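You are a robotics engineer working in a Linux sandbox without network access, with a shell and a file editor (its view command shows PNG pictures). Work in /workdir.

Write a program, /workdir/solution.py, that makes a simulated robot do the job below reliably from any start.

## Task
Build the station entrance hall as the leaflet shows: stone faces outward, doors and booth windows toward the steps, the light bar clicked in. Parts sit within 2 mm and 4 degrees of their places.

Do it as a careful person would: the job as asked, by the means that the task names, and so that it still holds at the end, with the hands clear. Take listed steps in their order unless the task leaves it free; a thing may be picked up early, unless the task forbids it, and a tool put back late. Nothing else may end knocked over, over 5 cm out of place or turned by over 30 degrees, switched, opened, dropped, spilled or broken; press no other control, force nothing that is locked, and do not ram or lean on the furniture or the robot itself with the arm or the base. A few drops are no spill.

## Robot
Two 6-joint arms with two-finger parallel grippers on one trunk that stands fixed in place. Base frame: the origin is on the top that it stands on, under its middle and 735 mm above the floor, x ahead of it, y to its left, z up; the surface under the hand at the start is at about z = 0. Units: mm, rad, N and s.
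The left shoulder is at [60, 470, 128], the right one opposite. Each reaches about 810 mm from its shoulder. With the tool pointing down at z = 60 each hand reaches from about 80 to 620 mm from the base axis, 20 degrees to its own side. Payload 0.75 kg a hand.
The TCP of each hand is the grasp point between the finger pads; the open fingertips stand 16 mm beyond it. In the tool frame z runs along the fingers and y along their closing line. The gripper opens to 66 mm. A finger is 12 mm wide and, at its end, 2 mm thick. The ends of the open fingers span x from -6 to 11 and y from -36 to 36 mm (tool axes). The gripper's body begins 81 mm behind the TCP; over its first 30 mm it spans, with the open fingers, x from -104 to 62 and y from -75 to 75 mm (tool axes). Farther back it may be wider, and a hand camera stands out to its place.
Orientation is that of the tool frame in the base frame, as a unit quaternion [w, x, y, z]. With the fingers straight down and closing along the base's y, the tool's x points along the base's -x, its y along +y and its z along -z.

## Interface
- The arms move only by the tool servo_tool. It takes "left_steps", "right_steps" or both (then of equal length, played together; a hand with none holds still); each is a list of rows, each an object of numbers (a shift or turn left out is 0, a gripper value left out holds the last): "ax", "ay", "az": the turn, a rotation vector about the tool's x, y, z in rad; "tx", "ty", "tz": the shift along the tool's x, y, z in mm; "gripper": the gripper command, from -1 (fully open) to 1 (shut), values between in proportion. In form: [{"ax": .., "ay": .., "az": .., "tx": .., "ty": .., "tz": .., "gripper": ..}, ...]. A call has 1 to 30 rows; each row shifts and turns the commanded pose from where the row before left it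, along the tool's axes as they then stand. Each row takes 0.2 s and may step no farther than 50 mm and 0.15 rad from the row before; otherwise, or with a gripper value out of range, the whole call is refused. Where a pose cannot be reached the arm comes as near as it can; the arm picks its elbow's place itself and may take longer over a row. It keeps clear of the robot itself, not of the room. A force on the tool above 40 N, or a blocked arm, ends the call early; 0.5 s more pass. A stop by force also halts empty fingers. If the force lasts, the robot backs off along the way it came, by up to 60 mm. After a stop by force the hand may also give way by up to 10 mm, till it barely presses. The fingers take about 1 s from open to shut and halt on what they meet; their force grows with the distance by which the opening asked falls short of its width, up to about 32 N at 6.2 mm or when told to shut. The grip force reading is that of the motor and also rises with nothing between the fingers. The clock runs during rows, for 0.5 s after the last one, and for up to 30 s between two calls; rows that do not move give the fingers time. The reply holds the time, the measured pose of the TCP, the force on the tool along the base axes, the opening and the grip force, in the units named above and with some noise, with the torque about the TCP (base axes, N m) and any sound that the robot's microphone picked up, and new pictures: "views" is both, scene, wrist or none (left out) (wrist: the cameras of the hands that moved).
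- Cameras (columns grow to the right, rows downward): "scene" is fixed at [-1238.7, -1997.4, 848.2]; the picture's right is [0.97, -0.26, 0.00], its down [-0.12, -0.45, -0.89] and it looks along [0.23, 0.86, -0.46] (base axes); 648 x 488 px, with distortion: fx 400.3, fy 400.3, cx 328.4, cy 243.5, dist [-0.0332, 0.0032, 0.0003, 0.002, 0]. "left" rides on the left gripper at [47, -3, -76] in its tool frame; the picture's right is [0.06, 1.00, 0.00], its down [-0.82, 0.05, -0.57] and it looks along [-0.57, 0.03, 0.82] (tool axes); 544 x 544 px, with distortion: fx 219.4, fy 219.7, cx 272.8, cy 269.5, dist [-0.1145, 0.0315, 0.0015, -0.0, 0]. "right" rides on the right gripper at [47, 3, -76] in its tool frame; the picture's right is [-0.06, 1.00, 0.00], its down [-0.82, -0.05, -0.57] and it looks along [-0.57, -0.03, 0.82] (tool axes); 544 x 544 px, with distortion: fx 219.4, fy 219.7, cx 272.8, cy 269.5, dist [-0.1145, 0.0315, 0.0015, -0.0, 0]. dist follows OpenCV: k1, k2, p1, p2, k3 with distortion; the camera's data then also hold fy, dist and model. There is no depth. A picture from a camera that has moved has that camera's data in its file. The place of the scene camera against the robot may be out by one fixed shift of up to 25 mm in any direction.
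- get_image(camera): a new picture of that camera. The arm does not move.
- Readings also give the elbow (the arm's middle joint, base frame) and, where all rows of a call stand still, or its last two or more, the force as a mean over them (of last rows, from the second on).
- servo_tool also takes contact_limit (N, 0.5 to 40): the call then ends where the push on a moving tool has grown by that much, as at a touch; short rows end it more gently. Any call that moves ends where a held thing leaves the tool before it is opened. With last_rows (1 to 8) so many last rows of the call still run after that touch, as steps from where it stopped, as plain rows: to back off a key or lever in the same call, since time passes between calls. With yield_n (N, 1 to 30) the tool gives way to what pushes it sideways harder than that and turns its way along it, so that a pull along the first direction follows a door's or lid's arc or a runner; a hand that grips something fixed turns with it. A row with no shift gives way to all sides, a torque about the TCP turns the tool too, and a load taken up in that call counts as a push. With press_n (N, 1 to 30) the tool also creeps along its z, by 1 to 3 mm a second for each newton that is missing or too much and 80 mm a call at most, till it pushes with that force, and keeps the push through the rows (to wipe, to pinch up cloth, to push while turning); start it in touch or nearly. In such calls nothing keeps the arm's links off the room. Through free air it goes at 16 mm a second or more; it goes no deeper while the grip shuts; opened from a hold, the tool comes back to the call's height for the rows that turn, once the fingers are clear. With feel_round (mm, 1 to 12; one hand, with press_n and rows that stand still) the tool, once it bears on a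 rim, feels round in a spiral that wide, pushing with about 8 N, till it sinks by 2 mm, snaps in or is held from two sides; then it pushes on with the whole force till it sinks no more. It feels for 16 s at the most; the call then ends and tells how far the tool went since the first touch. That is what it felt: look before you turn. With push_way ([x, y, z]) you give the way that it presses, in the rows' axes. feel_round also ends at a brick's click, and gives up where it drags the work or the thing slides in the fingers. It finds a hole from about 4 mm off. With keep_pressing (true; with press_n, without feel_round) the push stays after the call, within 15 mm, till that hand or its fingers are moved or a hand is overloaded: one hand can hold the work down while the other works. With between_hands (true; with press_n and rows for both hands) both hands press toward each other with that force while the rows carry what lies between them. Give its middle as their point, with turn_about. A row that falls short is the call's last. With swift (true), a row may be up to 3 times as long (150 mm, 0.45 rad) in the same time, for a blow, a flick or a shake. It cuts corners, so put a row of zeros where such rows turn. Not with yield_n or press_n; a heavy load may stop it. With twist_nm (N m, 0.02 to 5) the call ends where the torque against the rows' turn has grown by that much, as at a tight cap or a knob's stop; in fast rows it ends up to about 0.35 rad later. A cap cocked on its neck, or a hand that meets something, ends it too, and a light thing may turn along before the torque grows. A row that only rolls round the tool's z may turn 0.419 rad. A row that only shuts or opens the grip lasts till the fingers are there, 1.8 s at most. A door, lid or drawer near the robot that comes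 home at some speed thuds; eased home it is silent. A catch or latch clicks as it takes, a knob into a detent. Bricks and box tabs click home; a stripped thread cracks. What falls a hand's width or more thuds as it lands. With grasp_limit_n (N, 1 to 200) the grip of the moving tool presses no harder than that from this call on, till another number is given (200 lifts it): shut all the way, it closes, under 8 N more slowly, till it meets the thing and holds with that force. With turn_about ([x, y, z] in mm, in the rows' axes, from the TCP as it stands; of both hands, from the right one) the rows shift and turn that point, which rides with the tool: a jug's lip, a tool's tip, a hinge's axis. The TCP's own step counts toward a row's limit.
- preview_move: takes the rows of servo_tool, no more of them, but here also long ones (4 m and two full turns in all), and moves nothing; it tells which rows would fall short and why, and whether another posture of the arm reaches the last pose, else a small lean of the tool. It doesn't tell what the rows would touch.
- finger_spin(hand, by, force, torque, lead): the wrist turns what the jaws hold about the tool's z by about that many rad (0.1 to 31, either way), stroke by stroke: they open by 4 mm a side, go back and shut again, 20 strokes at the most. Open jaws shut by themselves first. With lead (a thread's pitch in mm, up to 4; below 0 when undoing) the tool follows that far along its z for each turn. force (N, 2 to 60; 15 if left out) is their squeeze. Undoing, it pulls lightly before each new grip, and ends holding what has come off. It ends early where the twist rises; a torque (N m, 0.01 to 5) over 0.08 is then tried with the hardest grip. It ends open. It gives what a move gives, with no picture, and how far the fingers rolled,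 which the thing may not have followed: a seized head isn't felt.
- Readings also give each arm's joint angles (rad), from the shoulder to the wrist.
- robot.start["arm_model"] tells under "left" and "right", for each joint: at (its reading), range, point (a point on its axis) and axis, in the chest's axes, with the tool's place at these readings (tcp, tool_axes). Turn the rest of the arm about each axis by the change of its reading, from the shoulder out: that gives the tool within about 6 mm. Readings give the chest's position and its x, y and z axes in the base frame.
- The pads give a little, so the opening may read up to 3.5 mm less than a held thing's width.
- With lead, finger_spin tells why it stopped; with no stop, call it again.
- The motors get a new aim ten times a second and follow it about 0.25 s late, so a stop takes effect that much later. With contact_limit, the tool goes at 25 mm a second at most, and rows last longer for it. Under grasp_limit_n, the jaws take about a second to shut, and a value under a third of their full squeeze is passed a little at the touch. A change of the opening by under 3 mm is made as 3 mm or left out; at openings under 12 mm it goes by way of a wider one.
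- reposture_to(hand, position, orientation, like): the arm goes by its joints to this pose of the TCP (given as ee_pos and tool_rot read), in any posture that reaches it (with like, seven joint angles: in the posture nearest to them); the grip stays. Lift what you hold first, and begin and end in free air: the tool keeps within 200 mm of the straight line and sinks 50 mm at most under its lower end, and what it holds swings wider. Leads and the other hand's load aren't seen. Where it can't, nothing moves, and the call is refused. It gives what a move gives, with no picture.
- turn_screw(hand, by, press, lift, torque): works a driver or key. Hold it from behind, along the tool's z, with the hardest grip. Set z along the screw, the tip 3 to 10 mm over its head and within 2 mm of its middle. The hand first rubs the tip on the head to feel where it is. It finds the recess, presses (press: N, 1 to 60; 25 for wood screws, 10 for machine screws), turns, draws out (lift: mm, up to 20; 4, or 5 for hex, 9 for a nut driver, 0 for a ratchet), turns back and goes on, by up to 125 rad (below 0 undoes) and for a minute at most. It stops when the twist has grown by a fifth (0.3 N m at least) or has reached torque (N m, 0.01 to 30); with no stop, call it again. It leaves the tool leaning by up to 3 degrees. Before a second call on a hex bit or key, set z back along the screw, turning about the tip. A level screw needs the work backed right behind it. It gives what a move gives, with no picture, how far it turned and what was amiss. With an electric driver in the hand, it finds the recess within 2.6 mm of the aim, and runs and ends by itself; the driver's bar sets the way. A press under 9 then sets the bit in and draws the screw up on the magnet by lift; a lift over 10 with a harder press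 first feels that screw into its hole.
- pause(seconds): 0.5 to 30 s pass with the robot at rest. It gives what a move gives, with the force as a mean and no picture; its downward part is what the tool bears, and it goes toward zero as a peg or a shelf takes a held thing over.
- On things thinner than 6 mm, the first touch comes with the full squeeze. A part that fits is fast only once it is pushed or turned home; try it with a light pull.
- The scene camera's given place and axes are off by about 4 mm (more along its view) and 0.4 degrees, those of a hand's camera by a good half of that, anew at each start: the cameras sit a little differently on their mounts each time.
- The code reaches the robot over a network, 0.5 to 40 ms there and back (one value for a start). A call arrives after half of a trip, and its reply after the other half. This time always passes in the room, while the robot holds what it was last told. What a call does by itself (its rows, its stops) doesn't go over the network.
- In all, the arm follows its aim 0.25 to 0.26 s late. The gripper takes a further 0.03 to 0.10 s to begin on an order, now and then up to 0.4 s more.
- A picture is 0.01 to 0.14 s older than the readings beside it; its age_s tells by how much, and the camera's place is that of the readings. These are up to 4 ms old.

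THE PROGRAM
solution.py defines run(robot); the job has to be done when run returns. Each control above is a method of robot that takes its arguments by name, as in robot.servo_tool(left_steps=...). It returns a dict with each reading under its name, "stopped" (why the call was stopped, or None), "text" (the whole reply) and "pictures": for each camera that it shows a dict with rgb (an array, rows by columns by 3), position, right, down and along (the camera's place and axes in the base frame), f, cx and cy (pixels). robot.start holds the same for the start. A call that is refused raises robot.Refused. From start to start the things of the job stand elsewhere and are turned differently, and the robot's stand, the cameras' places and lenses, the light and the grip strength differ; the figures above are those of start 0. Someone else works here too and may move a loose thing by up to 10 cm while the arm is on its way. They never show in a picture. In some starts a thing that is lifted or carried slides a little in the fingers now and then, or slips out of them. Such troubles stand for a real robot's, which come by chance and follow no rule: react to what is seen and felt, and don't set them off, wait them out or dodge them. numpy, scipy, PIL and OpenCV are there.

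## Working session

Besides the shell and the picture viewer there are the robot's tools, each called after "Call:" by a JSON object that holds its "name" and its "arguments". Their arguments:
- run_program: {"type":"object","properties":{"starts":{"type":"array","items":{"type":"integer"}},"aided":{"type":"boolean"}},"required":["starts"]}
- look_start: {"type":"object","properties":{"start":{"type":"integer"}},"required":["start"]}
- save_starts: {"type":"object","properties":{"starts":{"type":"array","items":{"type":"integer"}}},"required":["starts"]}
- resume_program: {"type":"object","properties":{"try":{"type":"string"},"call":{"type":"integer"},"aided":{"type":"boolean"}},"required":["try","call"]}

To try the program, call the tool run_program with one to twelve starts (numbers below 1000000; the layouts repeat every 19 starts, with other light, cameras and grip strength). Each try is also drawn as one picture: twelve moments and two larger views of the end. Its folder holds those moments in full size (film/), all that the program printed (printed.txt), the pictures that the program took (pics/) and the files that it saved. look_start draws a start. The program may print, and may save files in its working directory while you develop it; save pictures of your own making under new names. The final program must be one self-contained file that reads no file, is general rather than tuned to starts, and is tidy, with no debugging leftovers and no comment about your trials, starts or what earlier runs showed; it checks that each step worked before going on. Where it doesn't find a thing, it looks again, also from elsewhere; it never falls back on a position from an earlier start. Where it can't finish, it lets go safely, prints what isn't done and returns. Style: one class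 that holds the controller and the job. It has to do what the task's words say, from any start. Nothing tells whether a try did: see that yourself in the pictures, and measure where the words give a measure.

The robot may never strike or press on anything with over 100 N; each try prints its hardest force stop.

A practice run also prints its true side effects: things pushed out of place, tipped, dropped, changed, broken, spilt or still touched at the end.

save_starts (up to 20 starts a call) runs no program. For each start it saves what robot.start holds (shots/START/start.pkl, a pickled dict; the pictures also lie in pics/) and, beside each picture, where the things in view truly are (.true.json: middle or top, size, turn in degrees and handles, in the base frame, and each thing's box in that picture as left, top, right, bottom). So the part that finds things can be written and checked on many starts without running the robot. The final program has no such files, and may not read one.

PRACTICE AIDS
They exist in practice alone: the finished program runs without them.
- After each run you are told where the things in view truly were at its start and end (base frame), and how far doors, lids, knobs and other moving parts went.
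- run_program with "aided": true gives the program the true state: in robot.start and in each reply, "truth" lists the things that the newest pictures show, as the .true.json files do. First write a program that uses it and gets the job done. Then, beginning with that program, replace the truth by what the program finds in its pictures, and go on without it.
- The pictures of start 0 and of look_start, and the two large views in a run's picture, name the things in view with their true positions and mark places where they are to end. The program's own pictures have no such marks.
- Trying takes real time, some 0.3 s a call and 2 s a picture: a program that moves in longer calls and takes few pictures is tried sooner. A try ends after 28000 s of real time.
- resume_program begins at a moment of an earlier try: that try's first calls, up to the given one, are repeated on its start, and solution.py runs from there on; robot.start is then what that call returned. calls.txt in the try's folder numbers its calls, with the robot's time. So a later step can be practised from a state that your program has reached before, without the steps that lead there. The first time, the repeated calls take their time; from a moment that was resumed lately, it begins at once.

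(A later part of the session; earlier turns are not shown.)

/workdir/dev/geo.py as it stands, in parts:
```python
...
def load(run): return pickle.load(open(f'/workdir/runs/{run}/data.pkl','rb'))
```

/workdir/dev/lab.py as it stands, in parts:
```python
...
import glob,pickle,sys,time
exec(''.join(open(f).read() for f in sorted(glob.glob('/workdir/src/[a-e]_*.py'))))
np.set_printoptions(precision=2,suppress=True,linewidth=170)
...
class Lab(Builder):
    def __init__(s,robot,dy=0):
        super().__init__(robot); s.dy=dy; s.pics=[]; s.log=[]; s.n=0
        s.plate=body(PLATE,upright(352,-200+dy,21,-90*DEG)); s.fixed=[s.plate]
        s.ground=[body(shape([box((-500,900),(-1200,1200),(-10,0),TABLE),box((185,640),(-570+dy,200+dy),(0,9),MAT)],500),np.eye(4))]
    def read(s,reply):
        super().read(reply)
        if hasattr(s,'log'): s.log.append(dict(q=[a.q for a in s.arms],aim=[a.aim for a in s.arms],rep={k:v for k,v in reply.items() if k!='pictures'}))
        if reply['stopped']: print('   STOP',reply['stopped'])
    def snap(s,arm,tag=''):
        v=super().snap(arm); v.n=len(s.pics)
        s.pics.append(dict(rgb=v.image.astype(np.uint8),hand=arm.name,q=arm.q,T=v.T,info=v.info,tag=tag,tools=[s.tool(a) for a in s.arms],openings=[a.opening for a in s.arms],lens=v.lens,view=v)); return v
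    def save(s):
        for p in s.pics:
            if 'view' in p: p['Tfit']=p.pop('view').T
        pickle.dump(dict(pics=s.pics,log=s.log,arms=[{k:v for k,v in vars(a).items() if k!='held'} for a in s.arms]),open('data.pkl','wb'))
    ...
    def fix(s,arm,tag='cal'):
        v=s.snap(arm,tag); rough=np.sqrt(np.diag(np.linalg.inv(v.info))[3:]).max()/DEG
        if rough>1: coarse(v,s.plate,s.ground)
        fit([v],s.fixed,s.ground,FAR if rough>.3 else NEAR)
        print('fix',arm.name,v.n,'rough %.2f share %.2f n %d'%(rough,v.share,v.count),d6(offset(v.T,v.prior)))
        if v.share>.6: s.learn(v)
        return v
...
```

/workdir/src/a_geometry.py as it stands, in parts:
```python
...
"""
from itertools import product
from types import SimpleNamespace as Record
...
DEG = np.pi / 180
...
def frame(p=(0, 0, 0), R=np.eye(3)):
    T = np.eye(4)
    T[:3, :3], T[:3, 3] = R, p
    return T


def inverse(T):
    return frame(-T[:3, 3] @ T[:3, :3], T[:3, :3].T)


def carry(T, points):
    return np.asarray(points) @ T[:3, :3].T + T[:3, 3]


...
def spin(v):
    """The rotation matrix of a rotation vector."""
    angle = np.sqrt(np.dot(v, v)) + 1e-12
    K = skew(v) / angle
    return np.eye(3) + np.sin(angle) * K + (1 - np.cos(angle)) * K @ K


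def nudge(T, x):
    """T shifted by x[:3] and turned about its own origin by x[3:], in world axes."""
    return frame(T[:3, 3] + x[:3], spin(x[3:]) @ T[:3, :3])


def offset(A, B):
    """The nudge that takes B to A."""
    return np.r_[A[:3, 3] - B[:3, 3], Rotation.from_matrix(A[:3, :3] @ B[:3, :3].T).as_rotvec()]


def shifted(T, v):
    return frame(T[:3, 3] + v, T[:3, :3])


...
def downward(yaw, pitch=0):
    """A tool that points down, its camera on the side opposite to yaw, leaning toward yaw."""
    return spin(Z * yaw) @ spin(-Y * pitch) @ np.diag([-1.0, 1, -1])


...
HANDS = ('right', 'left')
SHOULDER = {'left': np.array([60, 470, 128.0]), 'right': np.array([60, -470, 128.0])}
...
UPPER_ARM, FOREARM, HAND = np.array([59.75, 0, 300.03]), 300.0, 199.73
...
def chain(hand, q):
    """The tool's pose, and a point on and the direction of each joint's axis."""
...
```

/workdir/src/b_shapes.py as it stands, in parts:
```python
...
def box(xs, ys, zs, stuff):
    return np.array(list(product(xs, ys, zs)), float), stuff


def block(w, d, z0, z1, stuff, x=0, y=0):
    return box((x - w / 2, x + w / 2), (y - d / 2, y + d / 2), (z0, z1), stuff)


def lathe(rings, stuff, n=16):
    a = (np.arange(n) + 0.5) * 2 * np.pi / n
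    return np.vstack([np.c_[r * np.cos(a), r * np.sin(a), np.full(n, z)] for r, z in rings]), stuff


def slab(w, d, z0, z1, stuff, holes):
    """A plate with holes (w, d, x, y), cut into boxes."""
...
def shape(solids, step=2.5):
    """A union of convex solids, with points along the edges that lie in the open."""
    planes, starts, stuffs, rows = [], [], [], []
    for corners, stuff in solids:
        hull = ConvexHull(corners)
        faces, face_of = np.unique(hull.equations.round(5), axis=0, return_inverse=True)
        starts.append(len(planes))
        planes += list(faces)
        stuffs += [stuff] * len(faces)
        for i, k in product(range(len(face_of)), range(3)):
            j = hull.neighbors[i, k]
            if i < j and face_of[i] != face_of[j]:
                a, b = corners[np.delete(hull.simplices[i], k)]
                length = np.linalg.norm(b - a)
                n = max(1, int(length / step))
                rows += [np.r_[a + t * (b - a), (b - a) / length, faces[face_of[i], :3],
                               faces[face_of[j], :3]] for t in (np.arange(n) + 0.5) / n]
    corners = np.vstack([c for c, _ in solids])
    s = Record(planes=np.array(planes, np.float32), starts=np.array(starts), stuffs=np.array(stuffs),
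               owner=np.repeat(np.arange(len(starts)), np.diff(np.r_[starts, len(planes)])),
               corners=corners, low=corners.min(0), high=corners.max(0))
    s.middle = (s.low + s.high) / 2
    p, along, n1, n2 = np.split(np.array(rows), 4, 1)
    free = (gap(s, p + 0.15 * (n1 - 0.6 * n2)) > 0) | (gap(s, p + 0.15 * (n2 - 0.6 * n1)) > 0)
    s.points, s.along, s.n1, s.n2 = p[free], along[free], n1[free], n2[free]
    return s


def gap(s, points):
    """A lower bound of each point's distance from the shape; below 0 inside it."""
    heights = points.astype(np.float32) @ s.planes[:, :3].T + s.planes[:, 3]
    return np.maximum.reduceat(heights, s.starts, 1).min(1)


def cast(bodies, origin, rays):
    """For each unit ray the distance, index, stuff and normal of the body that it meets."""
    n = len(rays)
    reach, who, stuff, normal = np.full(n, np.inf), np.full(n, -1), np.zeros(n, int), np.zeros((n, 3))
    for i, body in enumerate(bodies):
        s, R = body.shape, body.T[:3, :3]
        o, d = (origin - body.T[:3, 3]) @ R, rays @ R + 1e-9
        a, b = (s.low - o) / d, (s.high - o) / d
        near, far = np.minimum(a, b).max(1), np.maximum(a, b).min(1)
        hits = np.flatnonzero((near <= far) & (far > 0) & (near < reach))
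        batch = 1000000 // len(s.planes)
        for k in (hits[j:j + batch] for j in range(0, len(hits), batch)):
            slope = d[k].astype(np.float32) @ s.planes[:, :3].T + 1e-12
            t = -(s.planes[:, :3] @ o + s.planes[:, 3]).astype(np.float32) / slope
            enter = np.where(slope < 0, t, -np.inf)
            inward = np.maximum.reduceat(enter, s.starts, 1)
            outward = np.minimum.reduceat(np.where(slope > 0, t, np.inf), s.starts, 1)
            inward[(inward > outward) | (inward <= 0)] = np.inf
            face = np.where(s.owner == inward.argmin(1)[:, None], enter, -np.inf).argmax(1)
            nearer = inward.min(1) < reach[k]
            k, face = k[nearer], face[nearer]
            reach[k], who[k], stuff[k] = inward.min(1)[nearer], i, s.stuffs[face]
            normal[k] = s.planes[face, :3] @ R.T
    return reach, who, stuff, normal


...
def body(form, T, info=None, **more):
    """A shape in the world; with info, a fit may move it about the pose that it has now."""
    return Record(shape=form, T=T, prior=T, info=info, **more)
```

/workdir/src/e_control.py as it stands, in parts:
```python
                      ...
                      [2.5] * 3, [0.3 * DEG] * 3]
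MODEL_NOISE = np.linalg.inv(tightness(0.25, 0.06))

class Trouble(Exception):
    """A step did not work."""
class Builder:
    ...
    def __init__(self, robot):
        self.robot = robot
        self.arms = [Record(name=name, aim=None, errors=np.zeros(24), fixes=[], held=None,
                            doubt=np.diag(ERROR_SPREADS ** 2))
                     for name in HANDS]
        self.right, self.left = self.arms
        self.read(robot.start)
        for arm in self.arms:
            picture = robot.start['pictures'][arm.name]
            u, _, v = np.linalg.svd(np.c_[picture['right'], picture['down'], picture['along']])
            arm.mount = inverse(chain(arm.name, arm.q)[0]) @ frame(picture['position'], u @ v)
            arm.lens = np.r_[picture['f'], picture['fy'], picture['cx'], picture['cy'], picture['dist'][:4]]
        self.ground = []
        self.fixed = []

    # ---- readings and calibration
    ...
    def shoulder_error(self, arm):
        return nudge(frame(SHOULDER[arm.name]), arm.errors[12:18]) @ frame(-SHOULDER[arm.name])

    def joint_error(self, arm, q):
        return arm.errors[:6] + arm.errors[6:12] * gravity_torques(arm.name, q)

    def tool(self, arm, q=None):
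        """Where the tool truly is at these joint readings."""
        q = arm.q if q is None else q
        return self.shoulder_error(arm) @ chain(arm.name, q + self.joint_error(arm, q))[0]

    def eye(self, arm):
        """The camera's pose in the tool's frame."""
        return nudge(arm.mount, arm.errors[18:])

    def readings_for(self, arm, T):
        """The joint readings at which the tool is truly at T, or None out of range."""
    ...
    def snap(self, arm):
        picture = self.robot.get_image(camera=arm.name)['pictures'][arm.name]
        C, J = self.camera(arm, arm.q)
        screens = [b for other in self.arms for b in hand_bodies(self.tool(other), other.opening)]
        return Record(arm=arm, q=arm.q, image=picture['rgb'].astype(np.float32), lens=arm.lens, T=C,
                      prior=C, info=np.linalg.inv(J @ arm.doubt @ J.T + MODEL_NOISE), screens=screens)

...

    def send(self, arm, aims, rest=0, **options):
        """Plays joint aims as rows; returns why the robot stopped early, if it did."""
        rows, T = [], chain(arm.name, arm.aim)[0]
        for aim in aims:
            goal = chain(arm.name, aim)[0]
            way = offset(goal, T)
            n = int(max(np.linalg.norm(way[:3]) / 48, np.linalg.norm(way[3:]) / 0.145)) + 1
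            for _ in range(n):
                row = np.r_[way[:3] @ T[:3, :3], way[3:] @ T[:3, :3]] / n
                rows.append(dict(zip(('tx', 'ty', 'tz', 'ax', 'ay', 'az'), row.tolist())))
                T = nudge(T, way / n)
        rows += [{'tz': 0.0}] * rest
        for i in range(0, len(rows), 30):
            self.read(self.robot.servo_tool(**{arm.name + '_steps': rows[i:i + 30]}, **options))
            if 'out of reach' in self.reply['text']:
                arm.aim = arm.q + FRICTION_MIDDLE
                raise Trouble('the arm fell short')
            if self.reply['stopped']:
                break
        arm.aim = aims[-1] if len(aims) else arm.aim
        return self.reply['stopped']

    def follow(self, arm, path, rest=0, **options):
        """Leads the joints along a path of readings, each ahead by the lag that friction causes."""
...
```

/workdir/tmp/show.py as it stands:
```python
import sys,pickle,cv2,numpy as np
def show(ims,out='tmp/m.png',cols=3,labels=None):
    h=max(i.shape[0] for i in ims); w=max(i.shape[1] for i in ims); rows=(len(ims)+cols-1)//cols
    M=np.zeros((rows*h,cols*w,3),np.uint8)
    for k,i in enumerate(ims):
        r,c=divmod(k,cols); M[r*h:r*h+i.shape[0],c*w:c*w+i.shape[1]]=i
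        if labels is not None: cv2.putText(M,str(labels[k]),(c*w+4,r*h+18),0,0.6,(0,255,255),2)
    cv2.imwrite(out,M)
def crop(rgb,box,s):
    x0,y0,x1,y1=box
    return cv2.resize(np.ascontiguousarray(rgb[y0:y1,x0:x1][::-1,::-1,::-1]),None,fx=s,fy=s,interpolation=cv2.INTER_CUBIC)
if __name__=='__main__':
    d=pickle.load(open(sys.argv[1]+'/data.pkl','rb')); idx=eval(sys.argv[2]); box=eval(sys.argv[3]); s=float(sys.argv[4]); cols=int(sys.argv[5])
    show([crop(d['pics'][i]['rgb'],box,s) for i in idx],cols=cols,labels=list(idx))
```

```bash
cd /workdir && grep -v want runs/014_start10/printed.txt | head -50; grep want runs/014_start10/printed.txt | head -40
```

```text
  align 1.45 0.78 1.60 1.95 0.90 0.80 0.19
DESC [ 0.02  1.06 -0.02  0.   -0.12  0.  ] dev [ 0.37  0.66  0.1   0.11 -0.09  0.01] middle [ 0.   -0.35  0.29  0.01  0.   -0.01]
  creep [-0.02  0.07  0.03 -0.02 -0.01 -0.  ]
  align 1.14 0.73 0.93 0.35
DESC [ 0.02  1.34  0.04  0.02 -0.32  0.  ] dev [ 1.06  1.08 -0.23  0.18 -0.22  0.02] middle [ 0.   -0.35  0.24 -0.14  0.   -0.01]
  creep [-0.    0.06 -0.02 -0.02  0.02 -0.  ]
  align 1.76 0.14
DESC [-0.    1.23  0.03  0.    0.05  0.07] dev [-0.28 -0.31 -0.15 -0.06  0.06 -0.07] middle [ 0.   -0.35  0.25  0.01  0.    0.01]
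  creep [-0.01  0.06 -0.08  0.01  0.04 -0.  ]
  align 1.85 1.47 1.37 2.13 0.78 2.33 0.35
DESC [ 0.1   1.68 -0.06 -0.1   0.35  0.16] dev [-1.31 -0.8   0.34 -0.25  0.19 -0.07] middle [ 0.   -0.35  0.26  0.03  0.21 -0.1 ]
  creep [ 0.01  0.01 -0.07  0.01 -0.    0.  ]
  align 1.25 1.33 1.30 0.99 0.77 1.46 2.22 0.53 1.17 1.02 1.17 1.07 0.54 0.55
DESC [ 0.    1.08 -0.01 -0.01 -0.24 -0.  ] dev [ 0.98  0.82  0.03  0.15 -0.19  0.  ] middle [ 0.   -0.35  0.24  0.18  0.    0.07]
  creep [-0.    0.22 -0.   -0.    0.   -0.  ]
  align 2.01 1.02 0.46 0.63 1.24 1.27 0.67 0.61 0.39
DESC [-0.02  1.15  0.   -0.   -0.12 -0.  ] dev [ 0.58  0.26 -0.02  0.07 -0.1  -0.01] middle [ 0.   -0.35  0.07 -0.08 -0.04  0.06]
  creep [ 0.    0.04 -0.01  0.   -0.01  0.  ]
  align 1.78 0.35
DESC [ 0.    1.51 -0.    0.01 -0.25  0.05] dev [ 1.    0.81 -0.01  0.15 -0.19 -0.05] middle [ 0.   -0.35  0.16  0.    0.   -0.11]
  creep [-0.02  0.03  0.03  0.01  0.    0.02]
  align 1.51 0.19
DESC [-0.    1.43  0.07  0.01 -0.06 -0.  ] dev [-0.09 -0.03 -0.37 -0.    0.02 -0.  ] middle [ 0.   -0.35  0.19  0.    0.    0.  ]
  creep [ 0.    0.04  0.    0.   -0.04  0.  ]
  align 1.53 0.88 0.56 0.30
DESC [-0.02  1.38 -0.01  0.01 -0.01 -0.  ] dev [ 0.15  0.03  0.06  0.03 -0.01 -0.01] middle [ 0.   -0.35  0.23  0.07  0.    0.  ]
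  creep [-0.    0.03 -0.04 -0.   -0.   -0.  ]
  align 2.86 1.23 1.47 1.06 1.19 1.10 1.90 1.55 0.77 2.16 1.75 0.45 3.14 0.67
DESC [-0.02  0.48  0.17 -0.01 -0.33 -0.  ] dev [ 0.86  0.58 -0.88  0.11 -0.12 -0.02] middle [ 0.   -0.35 -0.03  0.38  0.01  0.07]
  creep [ 0.02  0.06  0.01  0.01 -0.    0.  ]
  align 0.72 0.36
DESC [ 0.01  1.29 -0.09 -0.01 -0.    0.  ] dev [ 0.29  0.32  0.45  0.05 -0.07  0.01] middle [ 0.   -0.35  0.14  0.    0.   -0.03]
  creep [ 0.05  0.02 -0.01 -0.02 -0.01  0.01]
  align 1.28 0.78 0.59 2.62 1.86 0.54 1.64 0.26
DESC [0.01 1.28 0.1  0.01 0.07 0.  ] dev [-0.59 -0.62 -0.53 -0.13  0.11  0.01] middle [ 0.   -0.35  0.46 -0.    0.    0.01]
  creep [ 0.    0.03  0.   -0.01 -0.01  0.  ]
 [-0.02  0.4   0.03 -0.01  0.02 -0.  ]
    want [ 0.    0.    0.22  0.2   0.   -0.21] got [ 0.03  0.02  0.35  0.3  -0.07 -0.19]
    want [ 0.    0.    0.   -0.14  0.    0.  ] got [-0.01 -0.02  0.03 -0.42  0.04  0.01]
    want [ 0.    0.   -0.13  0.28  0.    0.  ] got [-0.02  0.02 -0.34  0.51 -0.13 -0.01]
    want [ 0.    0.    0.36 -0.19  0.    0.  ] got [ 0.02 -0.01  0.5  -0.4  -0.12  0.02]
    want [0.   0.   0.   0.17 0.   0.  ] got [ 0.   -0.    0.04  0.29  0.06 -0.01]
    want [ 0.    0.   -0.1  -0.12  0.    0.  ] got [ 0.   -0.   -0.27 -0.1   0.13 -0.  ]
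    want [ 0.    0.    0.   -0.2   0.    0.29] got [-0.02 -0.01  0.01 -0.1  -0.1   0.31]
    want [ 0.    0.    0.12 -0.08  0.    0.  ] got [-0.01 -0.02  0.15  0.1  -0.06  0.  ]
    want [ 0.    0.    0.   -0.17  0.    0.  ] got [-0.    0.01  0.03 -0.11 -0.   -0.  ]
    want [0.   0.   0.   0.34 0.   0.26] got [ 0.02 -0.01 -0.01  0.3   0.02  0.24]
    want [ 0.    0.    0.   -0.21  0.28 -0.11] got [ 0.03 -0.01  0.   -0.2   0.   -0.06]
    want [0.   0.   0.   0.   0.28 0.  ] got [ 0.   -0.03  0.05 -0.   -0.03  0.  ]
    want [0.   0.   0.   0.   0.26 0.  ] got [ 0.02 -0.01 -0.03  0.01  0.68 -0.02]
    want [ 0.    0.    0.   -0.08 -0.4   0.  ] got [ 0.17  0.04 -0.04 -0.4  -0.43  0.29]
    want [ 0.    0.    0.08  0.12  0.   -0.1 ] got [ 0.13 -0.04  0.06  0.41 -0.02  0.  ]
    want [ 0.    0.    0.   -0.44  0.    0.  ] got [ 0.02 -0.    0.01 -0.51  0.06  0.  ]
    want [ 0.    0.    0.24 -0.08  0.    0.33] got [-0.02  0.01  0.37 -0.31 -0.15  0.29]
    want [0.   0.   0.   0.25 0.   0.  ] got [-0.   -0.06  0.11  0.01 -0.08  0.03]
    want [0.   0.   0.   0.25 0.   0.  ] got [ 0.01  0.02 -0.06  0.42  0.09  0.07]
    want [ 0.    0.    0.   -0.19  0.   -0.07] got [-0.01 -0.04  0.04 -0.25 -0.2  -0.22]
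    want [0.   0.   0.13 0.08 0.   0.15] got [0.01 0.04 0.18 0.34 0.01 0.22]
    want [ 0.    0.   -0.06 -0.27  0.   -0.07] got [-0.03 -0.04 -0.08 -0.63 -0.14 -0.11]
    want [0.   0.   0.16 0.39 0.   0.  ] got [ 0.03  0.02  0.44  0.4  -0.18  0.01]
    want [ 0.    0.   -0.09  0.    0.    0.  ] got [-0.    0.02 -0.51  0.    0.18  0.  ]
    want [0.   0.   0.23 0.   0.   0.  ] got [ 0.02 -0.01  0.25  0.01 -0.2   0.  ]
    want [ 0.    0.    0.19 -0.08  0.    0.  ] got [ 0.   -0.04  0.26 -0.28 -0.17 -0.  ]
    want [0.   0.   0.11 0.19 0.   0.  ] got [-0.01  0.03 -0.01  0.41  0.08  0.  ]
    want [ 0.   0.   0.  -0.2  0.   0. ] got [ 0.    0.   -0.01 -0.3  -0.01 -0.  ]
    want [0.   0.   0.   0.09 0.   0.  ] got [-0.   -0.01 -0.01  0.    0.    0.  ]
    want [0.   0.   0.   0.09 0.   0.  ] got [ 0.01 -0.    0.    0.47  0.01  0.01]
    want [ 0.    0.    0.12 -0.37  0.   -0.07] got [-0.02  0.03  0.33 -0.18 -0.1  -0.  ]
    want [ 0.    0.   -0.11 -0.16  0.   -0.08] got [ 0.01 -0.05 -0.08 -0.21 -0.06 -0.34]
    want [0.   0.   0.   0.   0.   0.28] got [ 0.01 -0.   -0.02  0.12 -0.02  0.23]
    want [ 0.    0.    0.06 -0.1   0.    0.  ] got [-0.01 -0.    0.16 -0.23 -0.29 -0.  ]
    want [0.   0.   0.   0.14 0.19 0.  ] got [-0.    0.02  0.01  0.36  0.29  0.  ]
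    want [ 0.    0.   -0.11 -0.22  0.    0.  ] got [ 0.   -0.02 -0.01 -0.24 -0.22 -0.  ]
    want [0.   0.   0.13 0.   0.   0.  ] got [-0.02  0.03  0.02  0.09 -0.01 -0.  ]
    want [0.   0.   0.11 0.   0.   0.  ] got [ 0.   -0.04  0.2   0.01 -0.05  0.  ]
    want [0.   0.   0.34 0.   0.   0.07] got [ 0.02 -0.1   0.57 -0.11 -0.27  0.35]
    want [0.   0.   0.29 0.   0.   0.  ] got [ 0.01  0.03  0.43 -0.01 -0.11  0.  ]
```

```bash
cd /workdir
python3 - <<'E'
import pickle,numpy as np
for s in range(19):
    d=pickle.load(open(f'shots/{s}/start.pkl','rb'))
    print(s,d['left_ee_pos'],np.round(d['left_tool_rot'],2),d['right_ee_pos'],np.round(d['right_tool_rot'],2))
print(d.keys())
E
python3 tmp/show.py runs/013_start10 "[0,7]" "(0,0,290,300)" 3 2
```

```text
0 [285.1, 46.2, 263.6] [-0.    0.    1.    0.01] [425.7, -344.2, 218.4] [-0.01 -0.    1.   -0.  ]
1 [347.9, 55.1, 216.0] [-0.01  0.    1.    0.01] [308.7, -282.4, 294.1] [-0.01 -0.    1.   -0.  ]
2 [341.7, 85.9, 238.5] [-0.01  0.    1.    0.01] [318.9, -271.1, 291.8] [-0.01 -0.    1.   -0.01]
3 [287.0, 20.0, 215.5] [-0.01  0.    1.    0.01] [288.6, -204.6, 274.9] [-0.01 -0.    1.   -0.01]
4 [284.8, 44.8, 262.1] [-0.    0.    1.    0.01] [335.4, -249.6, 258.6] [-0.01 -0.    1.   -0.01]
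5 [286.9, 20.2, 216.0] [-0.    0.    1.    0.01] [292.9, -299.7, 318.3] [-0.01 -0.    1.   -0.  ]
6 [286.0, 22.5, 216.0] [-0.01  0.    1.    0.01] [274.9, -222.9, 316.6] [-0.01 -0.    1.   -0.01]
7 [347.7, 55.5, 215.5] [-0.01  0.    1.    0.01] [416.7, -410.7, 270.7] [-0.01 -0.    1.   -0.  ]
8 [279.5, 74.6, 273.1] [-0.    0.    1.    0.01] [295.6, -193.5, 265.0] [-0.01 -0.    1.   -0.01]
9 [342.9, 80.2, 216.5] [-0.01  0.    1.    0.01] [344.4, -236.1, 218.9] [-0.01 -0.    1.   -0.  ]
10 [339.4, 97.2, 256.3] [-0.01  0.    1.    0.01] [301.0, -184.6, 287.3] [-0.01 -0.    1.   -0.01]
11 [342.4, 85.5, 216.0] [-0.01  0.    1.    0.01] [443.8, -384.3, 218.4] [-0.01 -0.    1.   -0.  ]
12 [346.3, 66.6, 216.2] [-0.01  0.    1.    0.01] [408.1, -309.9, 243.8] [-0.01 -0.    1.   -0.  ]
13 [395.7, 469.0, 252.1] [-0.01  0.    1.    0.  ] [347.2, -476.0, 258.1] [-0.01  0.    1.   -0.  ]
14 [287.7, 1.3, 214.9] [-0.01  0.    1.    0.01] [273.0, -318.0, 327.1] [-0.01 -0.    1.   -0.  ]
15 [395.8, 471.1, 281.2] [-0.01  0.    1.    0.  ] [348.8, -380.3, 288.8] [-0.01 -0.    1.   -0.  ]
16 [346.5, 60.5, 215.9] [-0.01  0.    1.    0.01] [386.3, -275.2, 217.8] [-0.01 -0.    1.   -0.01]
17 [342.3, 84.3, 216.6] [-0.01  0.    1.    0.01] [331.7, -299.3, 286.6] [-0.01 -0.    1.   -0.  ]
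18 [282.3, 57.8, 261.8] [-0.01  0.    1.    0.01] [397.3, -287.3, 239.5] [-0.01 -0.    1.   -0.  ]
dict_keys(['stopped', 'text', 'clock', 'left_ee_pos', 'left_tool_rot', 'left_contact_force', 'left_ft_torque', 'left_grip_width', 'left_gripper_force', 'left_joint angles', 'left_elbow', 'right_ee_pos', 'right_tool_rot', 'right_contact_force', 'right_ft_torque', 'right_grip_width', 'right_gripper_force', 'right_joint angles', 'right_elbow', 'chest position', 'chest axes', 'pictures', 'arm_model'])
```

View /workdir/tmp/m.png

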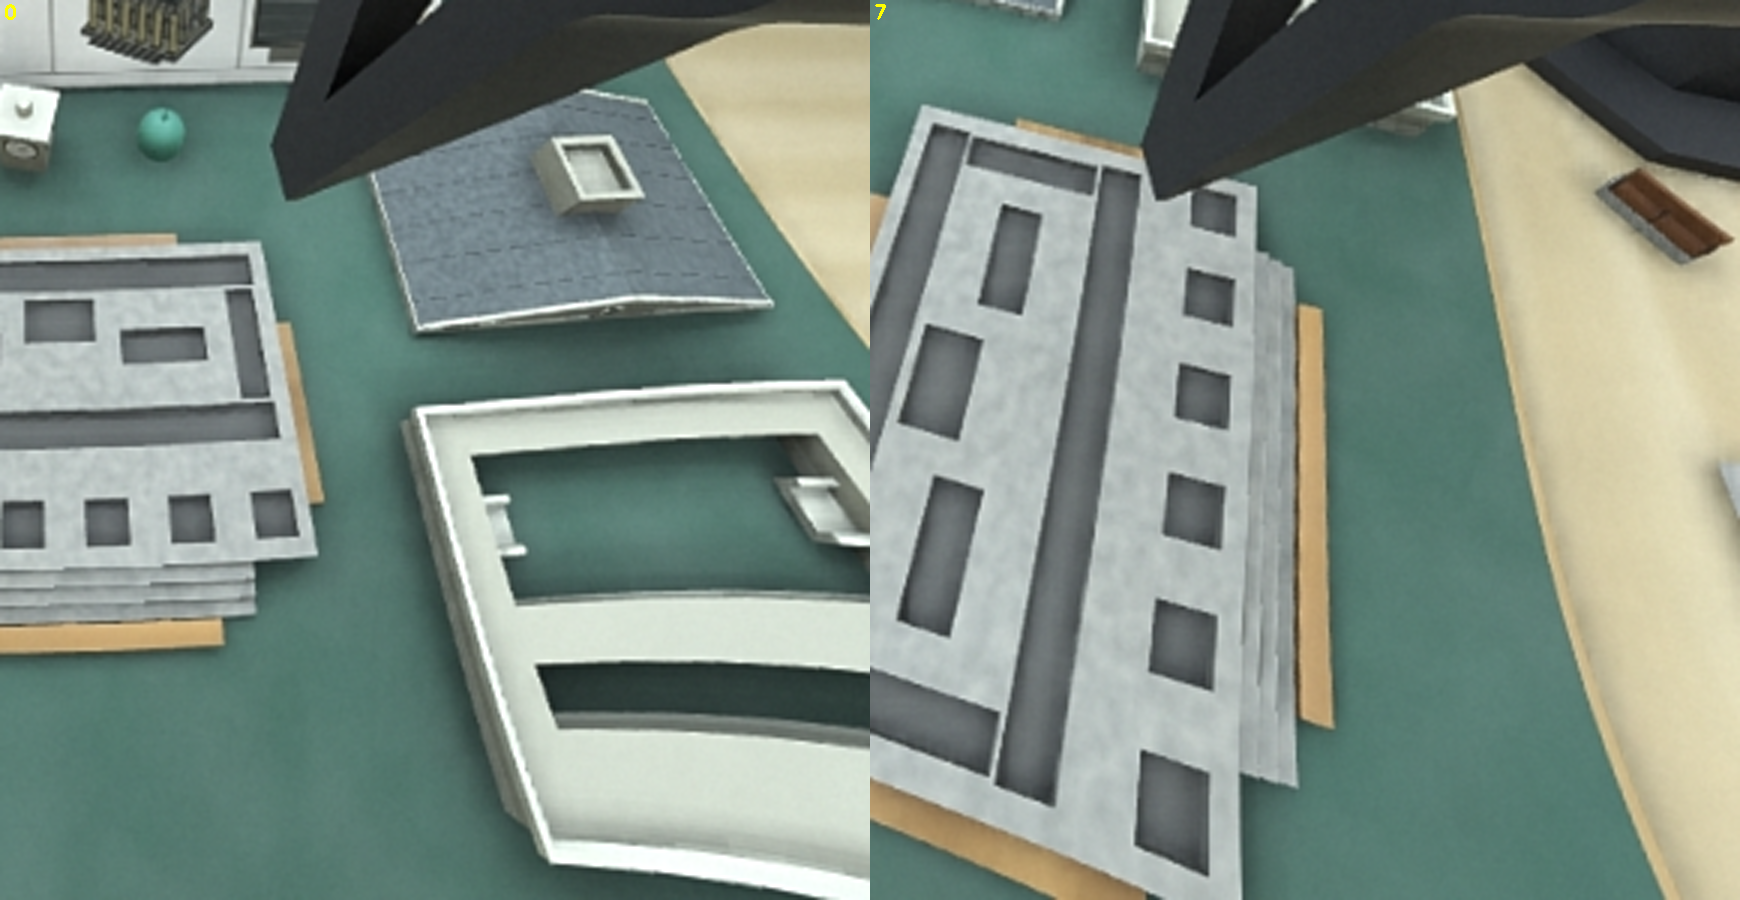

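```bash
cd /workdir && python3 - <<'E'
import re
s=open('src/b_shapes.py').read()
s=s.replace('''    s.points, s.along, s.n1, s.n2 = p[free], along[free], n1[free], n2[free]
    return s
''','''    s.points, s.along, s.n1, s.n2 = p[free], along[free], n1[free], n2[free]
    s.box = box(*zip(s.low, s.high), ANY)[0]
    return s


def skin(s, step):
    """Points on a grid over the shape's surface, with their normals, stuffs and areas."""
    rows = []
    for axis, sign in product(range(3), (-1, 1)):
        counts = np.ceil((s.high - s.low) / step).astype(int)
        counts[axis] = 1
        cell = (s.high - s.low) / counts
        aims = s.low + (np.indices(counts).reshape(3, -1).T + 0.5) * cell
        origin = s.middle + np.eye(3)[axis] * sign * 20000
        rays = (aims - origin) / np.linalg.norm(aims - origin, axis=1, keepdims=True)
        reach, who, stuff, normal = cast([body(s, np.eye(4))], origin, rays)
        k = (who == 0) & (np.abs(normal).argmax(1) == axis)
        area = np.prod(cell) / cell[axis] / np.abs(normal[k, axis])
        rows.append(np.c_[origin + rays[k] * reach[k, None], normal[k], stuff[k], area])
    rows = np.vstack(rows)
    return Record(points=rows[:, :3], normals=rows[:, 3:6], stuffs=rows[:, 6].astype(int), areas=rows[:, 7])


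def probes_of(s, step):
    """Points on the shape's faces and edges, about step apart, to test it against others."""
    points = np.vstack([s.corners, s.points, skin(s, step).points])
    return points[np.unique((points / step * 1.3).round(), axis=0, return_index=True)[1]]
''')
s=s.replace('''def cast(bodies''','''def clearance(clouds, obstacles, cap=30.0):
    """For each cloud of points its least gap from the obstacles, up to cap."""
    least, low, high = np.full(len(clouds), cap), clouds.min(1), clouds.max(1)
    for thing in obstacles:
        s, corners = thing.shape, carry(thing.T, thing.shape.box)
        rows = np.flatnonzero(np.maximum(corners.min(0) - high, low - corners.max(0)).max(1) < least)
        local = carry(inverse(thing.T), clouds[rows])
        r, k = np.nonzero(np.maximum(s.low - local, local - s.high).max(2) < least[rows, None])
        np.minimum.at(least, rows[r], gap(s, local[r, k]))
    return least


def cast(bodies''')
open('src/b_shapes.py','w').write(s)
E
cat > src/c_parts.py <<'E'
# ------------------------------------------------------------ kit and hands
# A part's frame: origin in the middle of its foot, x along it, front toward -y.

MAT_TOP, PLATE_TOP, SOCKET_DEPTH, PLAY = 9.0, 21.0, 5.0, 0.4
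COLUMN_XS = [(k - 2.5) * 32.12 for k in range(6)]
SOCKETS = ([(174, 14, 0, 50.1), (174, 14, 0, -14.2), (30, 18, 0, 30)]
           + [(12, 46, s * 80.3, 18) for s in (-1, 1)] + [(36, 14, s * 44.1, 18) for s in (-1, 1)]
           + [(16, 16, x, -48.3) for x in COLUMN_XS])


def prism(outline, ys, stuff):
    return np.array([(x, y, z) for y in ys for x, z in outline], float), stuff


def taper(sections, stuff):
    return np.array([(x, y, z) for z, xs, ys in sections for x in xs for y in ys], float), stuff


def turned(solid, R):
    return solid[0] @ R.T, solid[1]


def wall(length, depth, bays, doors=()):
    """A wall with a stone front, a plain back and two rows of windows."""
    xs = (-length / 2, length / 2)
    solids = [block(length, depth, 0, 9, STONE), box(xs, (-3, 0), (9, 100), STONE),
              box(xs, (0, 3), (9, 100), CREAM), box(xs, (-3.9, 0), (96, 100), STONE)]
    for bay in bays:
        solids += [block(16.3, 6.2, 48, 84.5, GLASS, x=bay * 30.6),
                   block(16.3, 6.2, *((9, 37, RED) if bay in doors else (17, 37, GLASS)), x=bay * 30.6)]
    piers = [block(14, 14, 9, 100, STONE, x=s * (length / 2 - 7)) for s in (-1, 1)]
    return shape(solids + piers * (len(bays) > 1))


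def clock(radius, proud, stuff):
    ring = [(radius * np.cos(a), 21 + radius * np.sin(a)) for a in np.arange(12) * np.pi / 6]
    dial = prism(ring, (-12 - proud, 12 + proud), stuff)
    return [dial, turned(dial, spin(Z * np.pi / 2))]


PLATE = shape(slab(189, 127, -SOCKET_DEPTH, 0, PAVING,
                   [(w + 2 * PLAY, d + 2 * PLAY, x, y) for w, d, x, y in SOCKETS])
              + [block(189, 127, MAT_TOP - PLATE_TOP, -SOCKET_DEPTH, PIT)])
COLUMN = shape([block(16, 16, 0, 11, SAND), lathe([(6.3, 11), (5.6, 94)], SAND),
                block(16, 16, 97, 100, SAND), lathe([(5.6, 94), (7.7, 97)], SAND, 8),
                lathe([(2.2, 100), (2.2, 103), (1.1, 106)], SAND, 8)])
WINDOW_WALL = wall(174, 14, range(-2, 3))
DOOR_WALL = wall(174, 14, range(-2, 3), (-1, 0, 1))
SIDE_WALL = wall(46, 12, [0])
FRAME = shape(slab(187, 125, 17.3, 22.3, WHITE, [(180, 118, 0, 0)])
              + slab(181, 120, 0, 17.3, WHITE, [(147.4, 50, 0, 19), (147.4, 16, 0, -30)]))
ROOF = shape([prism(((-89.5, 0), (89.5, 0), (-89.5, 5.4), (89.5, 5.4), (0, 29.4)), (-58.5, 58.5), SLATE),
              block(32, 32, 20, 38, STONE)] + slab(32, 32, 38, 44, STONE, [(25, 25, 0, 0)]))
TURRET = shape([block(24, 24, 0, 33.5, STONE), block(28, 28, 33.5, 36.3, WHITE),
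                lathe([(4, 36.3), (4, 42.5), (2.5, 44)], STONE, 8)] + clock(8.5, 0.3, PIT))
DOME = shape([lathe([(12, 0), (12, 10.5), (11.3, 14.7), (9.2, 18.4), (6, 21.2), (2, 22.7)], TEAL),
              lathe([(1.5, 22.7), (0.3, 30)], TEAL, 6)])
BOOTH = shape([block(30, 18, 0, 33.5, GREEN), block(32, 20, 33.5, 36, WHITE)]
              + [block(10.3, 1, 17.6, 31.6, SAND, x=s * 7.3, y=-8.7) for s in (-1, 1)])
BENCH = shape([block(36, 14, 0, 5.5, PIT), block(36, 12, 5.5, 10, BROWN), block(36, 3, 10, 17, BROWN)])
BAR = shape([block(147, 13, 0, 7.5, LED)])

# The work board in the plate's frame: the mat, the steps, and the leaflet that leans behind.
BOARD = shape([box((-400, 370), (-167, 288), (-PLATE_TOP, MAT_TOP - PLATE_TOP), MAT),
               taper([(-12, (-73, 73), (-82, -63.5)), (-2, (-73, 73), (-68, -63.5))], PAVING),
               taper([(-12, (-170, 170), (168, 260)), (220, (-170, 170), (250, 260))], WHITE)], 10)
BENCH_TOP = shape([box((-400, 900), (-1200, 1200), (-20, 0), TABLE)], 500)
TRUNK = shape([box((-70, 50), (-400, 400), (0, 30), DARK), block(70, 70, 0, 900, DARK)]
              + [(lathe(rings, DARK, 8)[0] + (*SHOULDER[hand][:2], 0), DARK) for hand in HANDS
                 for rings in ([(125, 0), (125, 22)], [(85, 22), (85, 190)])], 50)

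FINGERS = [shape([taper([(z, xs, np.multiply(ys, side)) for z, xs, ys in (
    (16.5, (-3.5, 8.5), (0, 2.5)), (-10, (-12, 16), (0, 11)), (-40, (-23, 26), (3, 28)),
    (-80, (-28, 30), (5, 31)))], HIDDEN)], 4) for side in (-1, 1)]
PALM = shape([box((-28, 28), (-75, 75), (-115, -72), HIDDEN),
              box((-104, -28), (-22, 22), (-130, -81), HIDDEN),
              box((28, 66), (-24, 24), (-115, -68), HIDDEN),
              box((-35, 35), (-35, 35), (-225, -115), HIDDEN)], 8)
LOWER_ARM = shape([box((-35, 35), (-35, 35), (-FOREARM - 30, 25), HIDDEN)], 15)
for limb, spacing in ((FINGERS[0], 5), (FINGERS[1], 5), (PALM, 11), (LOWER_ARM, 25)):
    limb.probes = probes_of(limb, spacing)


def hand_bodies(T, opening):
    return [body(PALM, T)] + [body(finger, T @ frame(Y * side * opening / 2))
                              for finger, side in zip(FINGERS, (-1, 1))]


def cloud(bodies):
    return np.vstack([carry(b.T, b.shape.probes) for b in bodies])
E
cat > src/f_plan.py <<'E'
    # ---- planning

    def limbs(self, arm, q, opening):
        """The hand and the forearm as bodies, at these readings."""
        B = self.shoulder_error(arm)
        T, points, axes = chain(arm.name, q + self.joint_error(arm, q))
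        forearm = frame(points[3], np.c_[np.cross(axes[4], axes[3]), axes[4], axes[3]])
        return hand_bodies(B @ T, opening) + [body(LOWER_ARM, B @ forearm)]

    def obstacles(self, arm, but=None):
        other = self.left if arm is self.right else self.right
        return (self.scenery + self.keep_out + self.limbs(other, other.q, other.opening)
                + [thing for thing in self.things if thing is not but and thing is not arm.held])

    def room(self, arm, path, opening=None):
        """The clearance of the arm, and of what it holds, at each of these readings."""
        clouds = []
        for q in path:
            bodies = self.limbs(arm, q, arm.opening if opening is None else opening)
            clouds.append(cloud(bodies + ([body(arm.held.shape, bodies[0].T @ arm.hold)] if arm.held else [])))
        return clearance(np.array(clouds), self.obstacles(arm))

    def leg(self, arm, a, b, margins):
        """Rows from readings a to b, slower where it is tight; None if the margins are not kept."""
        length = np.abs(b - a) @ JOINT_LEVERS
        way = np.linspace(0, length, int(length / 22) + 2)
        path = np.linspace(a, b, len(way))
        need = np.minimum(MARGIN, np.minimum(margins[0] + 0.15 * way, margins[1] + 0.15 * way[::-1]) - 1)
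        if (self.room(arm, path[3::6]) < need[3::6]).any() if len(path) > 3 else False:
            return None
        room = self.room(arm, path)
        if (room < need).any():
            return None
        pace = np.minimum(np.clip(2.5 * room, 15, 70), 0.14 * length / (np.abs(b - a).max() + 1e-9) + 1e-9)
        time = np.r_[0, np.cumsum(np.diff(way) / pace[1:])]
        steps = np.interp(np.linspace(0, time[-1], int(time[-1]) + 2)[1:], time, np.linspace(0, 1, len(way)))
        return [a + (b - a) * t for t in steps] + [b]

    def routes(self, arm, start, goal):
        """Clear ways between two sets of readings, the shortest first."""
        ends, legs = [], {}
        for q in (start, goal):
            T = self.tool(arm, q)
            inward = (SHOULDER[arm.name] - T[:3, 3]) * (1, 1, 0)
            inward /= np.linalg.norm(inward)
            vias = [self.readings_for(arm, shifted(T, Z * up + inward * back))
                    for up, back in product((25, 70, 130, 200), (0, 70, 150))]
            vias = [q] + [via for via in vias if via is not None and np.abs(via - q).max() < 1.5]
            ends.append([(via, room) for via, room in zip(vias, self.room(arm, vias)) if via is q or room > 8])
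        ways = [[ends[0][0], a, b, ends[1][0]] for a, b in product(*ends)]
        for way in sorted(ways, key=lambda w: (np.abs(np.diff([q for q, _ in w], axis=0)) @ JOINT_LEVERS).sum()):
            pairs = [(a, b) for a, b in zip(way, way[1:]) if a is not b]
            for a, b in sorted(pairs, key=lambda pair: (id(pair[0]), id(pair[1])) not in legs):
                if (id(a), id(b)) not in legs:
                    legs[id(a), id(b)] = self.leg(arm, a[0], b[0], (a[1], b[1]))
                if legs[id(a), id(b)] is None:
                    break
            else:
                yield [q for a, b in pairs for q in legs[id(a), id(b)]]

    def allowed(self, arm, path):
        """Whether the robot finds that this path from here keeps clear of its own body."""
        picks = np.unique(np.linspace(0, len(path) - 1, 12).round().astype(int))
        rows = self.rows(arm, [path[i] for i in picks], 20)
        try:
            return 'every row is in reach' in self.robot.preview_move(**{arm.name + '_steps': rows})['text']
        except self.robot.Refused:
            return True

    def travel(self, arm, goal):
        """Takes the arm to these readings by a clear way; False if there is none."""
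        for path in islice(self.routes(arm, arm.q, goal), 3):
            if self.allowed(arm, path):
                if self.follow(arm, path):
                    raise Trouble('the arm was stopped on its way: ' + self.reply['stopped'])
                return True
        return False

    def viewpoints(self, arm, target, distances, bearing=None, slants=(0, 20, 40)):
        """Readings from which the hand's camera sees the target, with the camera's place."""
        toward = np.arctan2(*(target - SHOULDER[arm.name])[1::-1])
        for distance, slant, turn in product(distances, slants, (0, -40, 40, -80, 80, -130, 130)):
            R = downward((toward if bearing is None else bearing) + turn * DEG, slant * DEG)
            sight = np.array([0, -0.55, 1]) / np.hypot(0.55, 1)
            T = frame(target - R @ carry(self.eye(arm), sight * distance), R)
            q = self.readings_for(arm, T)
            if q is not None:
                yield q, carry(T, self.eye(arm)[:3, 3])

E
python3 - <<'E'
s=open('/workdir/src/e_control.py').read()
a=s.index('    def send(self'); b=s.index("        rows += [{'tz': 0.0}] * rest")
s=s[:a]+'''    def rows(self, arm, aims, stretch=1):
        """The steps of the tool that lead its command through these joint aims."""
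        rows, T = [], chain(arm.name, arm.aim)[0]
        for aim in aims:
            way = offset(chain(arm.name, aim)[0], T)
            n = int(max(np.linalg.norm(way[:3]) / 48, np.linalg.norm(way[3:]) / 0.145) / stretch) + 1
            for _ in range(n):
                row = np.r_[way[:3] @ T[:3, :3], way[3:] @ T[:3, :3]] / n
                rows.append(dict(zip(('tx', 'ty', 'tz', 'ax', 'ay', 'az'), row.tolist())))
                T = nudge(T, way / n)
        return rows

    def send(self, arm, aims, rest=0, **options):
        """Plays joint aims as rows; returns why the robot stopped early, if it did."""
        rows = self.rows(arm, aims)
'''+s[b:]
s=s.replace('''MODEL_NOISE =''','''JOINT_LEVERS = np.array([450, 450, 350, 200, 250, 100])
MARGIN = 18
MODEL_NOISE =''')
s=s.replace('''        self.ground = []
        self.fixed = []
''','''        self.scenery = [body(BENCH_TOP, np.eye(4)), body(TRUNK, np.eye(4))]
        self.keep_out, self.things = [], []
''')
s=s.replace("screens = [b for other in self.arms for b in hand_bodies(self.tool(other), other.opening)]","screens = [b for other in self.arms for b in self.limbs(other, other.q, other.opening)]")
s=s.replace("held=None,\n","held=None, hold=None,\n")
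open('/workdir/src/e_control.py','w').write(s+'\n')
s=open('/workdir/src/a_geometry.py').read()
s=s.replace("from itertools import product","from itertools import islice, product")
open('/workdir/src/a_geometry.py','w').write(s)
s=open('/workdir/dev/lab.py').read()
s=s.replace("[a-e]_*.py","[a-y]_*.py")
s=s.replace("s.ground=[body(shape([box((-500,900),(-1200,1200),(-10,0),TABLE),box((185,640),(-570+dy,200+dy),(0,9),MAT)],500),np.eye(4))]","s.scenery+=[body(BOARD,s.plate.T),s.plate]; s.ground=s.scenery[:3]")
open('/workdir/dev/lab.py','w').write(s)
E
cat > solution.py <<'E'
import sys,os; sys.path.insert(0,'/workdir/dev')
from lab import *
def look(b,arm,target,distances,bearing=None,slants=(0,20,40),tag='survey'):
    for q,c in b.viewpoints(arm,np.array(target,float),distances,bearing,slants):
        if b.room(arm,[q])[0]>12 and b.travel(arm,q):
            v=b.fix(arm,tag) if tag=='cal' else b.snap(arm,tag); print(tag,arm.name,v.n,target,c.round(),'%.1f'%time.process_time()); return v
    print('no view',target)
def run(robot):
    n=int(os.getcwd().split('start')[-1])%19; dy=-100*(n in(13,14,15))
    b=Lab(robot,dy); r,l=b.right,b.left; c=b.plate.T[:3,3]
    b.keep_out=[body(shape([box((40,560),(-750,900),(0,125),ANY)],500),np.eye(4))]
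    try:
        b.travel(l,b.readings_for(l,frame((280,330,260),downward(-40*DEG,20*DEG))))
        look(b,r,(330,-250,0),(380,),0,tag='first'); 
        for bearing,slant,dist in ((0,10,330),(60,20,290),(120,0,270),(170,-15,270),(60,-20,280),(-30,20,280),(-80,0,260)):
            look(b,r,c,(dist,dist+40),bearing*DEG,(slant,0),'cal')
        for x,y,bearing in ((250,-480,0),(440,-470,-30),(130,-280,60),(120,-80,60),(270,-30,30),(430,-40,60)):
            look(b,r,(x,y+(dy if x>200 else 0),0),(280,320),bearing*DEG)
        b.travel(r,b.readings_for(r,frame((270,-430,260),downward(0))))
        for bearing,slant,dist in ((-65,35,390),(-45,45,370),(-85,50,360)):
            look(b,l,c,(dist,dist+50,dist+100),bearing*DEG,(slant,55),'cal')
        for x,y,bearing in ((130,110,-60),(280,130,-90),(440,130,-30),(380,40,-90)):
            look(b,l,(x,y+(dy if x>200 else 0),0),(280,320),bearing*DEG)
    finally: b.save()
E
cd /workdir && time python3 -c "
import sys; sys.path.insert(0,'dev')
from lab import *
print([len(x.probes) for x in (FINGERS[0],PALM,LOWER_ARM)])"
```

```text
[687, 898, 274]
real	0m0.606s
user	0m0.835s
sys	0m0.072s
```

Call:
{"name": "run_program", "arguments": {"starts": [14], "aided": true}}

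```text
start 14: the program ran to its end; ended at 78 s after 67 calls; force stops 0; side effects: none; picture: runs/015_start14/film.png
truly, at the start (base frame, mm): window wall middle [405.0, -65.0, 59.0], turned -90.0 degrees; door wall middle [350.0, -65.0, 59.0], turned -90.0 degrees; short side wall middle [295.0, -15.0, 59.0], turned -90.0 degrees; double bench middle [102.0, 34.0, 9.0], turned -33.0 degrees; short side wall middle [295.0, -115.0, 59.0], turned -90.0 degrees; double bench middle [385.0, -430.0, 18.0], turned -19.0 degrees; ticket booth middle [162.0, -306.0, 18.0], turned -130.0 degrees; column middle [235.0, 35.0, 62.0], turned -90.0 degrees; column middle [235.0, -5.0, 62.0], turned -90.0 degrees; column middle [235.0, -45.0, 62.0], turned -90.0 degrees; column middle [235.0, -85.0, 62.0], turned -90.0 degrees; column middle [235.0, -125.0, 62.0], turned -90.0 degrees; column middle [235.0, -165.0, 62.0], turned -90.0 degrees; ceiling frame middle [275.0, -535.0, 20.0], turned -90.0 degrees; gabled roof middle [428.0, -578.0, 31.0], turned 94.0 degrees; clock turret middle [322.0, 106.0, 13.0], turned 81.0 degrees
truly, at the end (base frame, mm): window wall middle [405.0, -65.0, 59.0], turned -90.0 degrees; door wall middle [350.0, -65.0, 59.0], turned -90.0 degrees; short side wall middle [295.0, -15.0, 59.0], turned -90.0 degrees; double bench middle [102.0, 34.0, 9.0], turned -33.0 degrees; short side wall middle [295.0, -115.0, 59.0], turned -90.0 degrees; double bench middle [385.0, -430.0, 18.0], turned -19.0 degrees; ticket booth middle [162.0, -306.0, 18.0], turned -130.0 degrees; column middle [235.0, 35.0, 62.0], turned -90.0 degrees; column middle [235.0, -5.0, 62.0], turned -90.0 degrees; column middle [235.0, -45.0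, 62.0], turned -90.0 degrees; column middle [235.0, -85.0, 62.0], turned -90.0 degrees; column middle [235.0, -125.0, 62.0], turned -90.0 degrees; column middle [235.0, -165.0, 62.0], turned -90.0 degrees; ceiling frame middle [275.0, -535.0, 20.0], turned -90.0 degrees; gabled roof middle [428.0, -578.0, 31.0], turned 94.0 degrees; clock turret middle [322.0, 106.0, 13.0], turned 81.0 degrees
first right 0 (330, -250, 0) [ 289. -248.  378.] 0.6
fix right 1 rough 4.72 share 0.88 n 1255 [ 0.92 -4.39  5.19  1.19  3.74  0.35]
cal right 1 [ 352. -300.   21.] [ 260. -298.  338.] 1.1
fix right 2 rough 0.72 share 0.89 n 1267 [ 0.95  0.32  2.33 -0.17  0.42 -0.14]
cal right 2 [ 352. -300.   21.] [ 287. -410.  281.] 1.4
fix right 3 rough 0.42 share 0.90 n 1126 [ 2.33 -4.75  2.37  0.69 -0.04  0.06]
cal right 3 [ 352. -300.   21.] [ 366. -325.  289.] 1.6
fix right 4 rough 0.37 share 0.90 n 1061 [-1.73 -2.79 -0.96  0.6  -0.41 -0.03]
cal right 4 [ 352. -300.   21.] [ 311. -295.  288.] 1.9
fix right 5 rough 0.33 share 0.90 n 1119 [ 2.2   0.94  0.29 -0.25  0.34  0.03]
cal right 5 [ 352. -300.   21.] [ 384. -240.  293.] 2.2
fix right 6 rough 0.20 share 0.87 n 1091 [ 0.21  0.52 -0.13 -0.29 -0.    0.13]
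cal right 6 [ 352. -300.   21.] [ 247. -237.  273.] 2.4
fix right 7 rough 0.15 share 0.89 n 1070 [-0.3   0.04 -0.23 -0.06  0.03  0.08]
cal right 7 [ 352. -300.   21.] [ 350. -273.  280.] 2.6
survey right 8 (250, -580, 0) [ 221. -577.  278.] 2.7
survey right 9 (440, -570, 0) [ 416. -553.  278.] 2.8
survey right 10 (130, -280, 0) [ 113. -304.  278.] 2.9
survey right 11 (120, -80, 0) [ 103. -104.  278.] 3.0
survey right 12 (270, -130, 0) [ 243. -142.  278.] 3.1
survey right 13 (430, -140, 0) [ 413. -164.  278.] 3.2
fix left 14 rough 5.65 share 0.75 n 1297 [-10.16   2.99   8.72  -1.01  -2.41  -2.93]
cal left 14 [ 352. -300.   21.] [205.   9. 208.] 3.8
fix left 15 rough 1.16 share 0.83 n 1326 [ 1.18 -3.25 -4.48  0.5   0.08 -0.54]
cal left 15 [ 352. -300.   21.] [146. -98. 252.] 4.4
fix left 16 rough 0.48 share 0.80 n 1306 [ 1.51 -0.47 -7.2  -0.31 -0.76 -0.06]
cal left 16 [ 352. -300.   21.] [323.  -2. 221.] 4.6
survey left 17 (130, 110, 0) [111. 134. 278.] 4.8
survey left 18 (280, 30, 0) [275.  61. 278.] 4.9
survey left 19 (440, 30, 0) [330.  88. 251.] 4.9
survey left 20 (380, -60, 0) [375.  64. 251.] 5.0
```

```bash
cd /workdir && sed -i "s/^def run(robot):/def run(robot):\n    sys.stdout=open('log.txt','w',buffering=1)/" solution.py && cp solution.py dev/survey_probe.py && python3 tmp/show.py runs/015_start14 "[0,4,8,9,10,11,12,13,17,18,19,20]" "(0,0,544,400)" 0.9 4
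```

```text
(no output)
```

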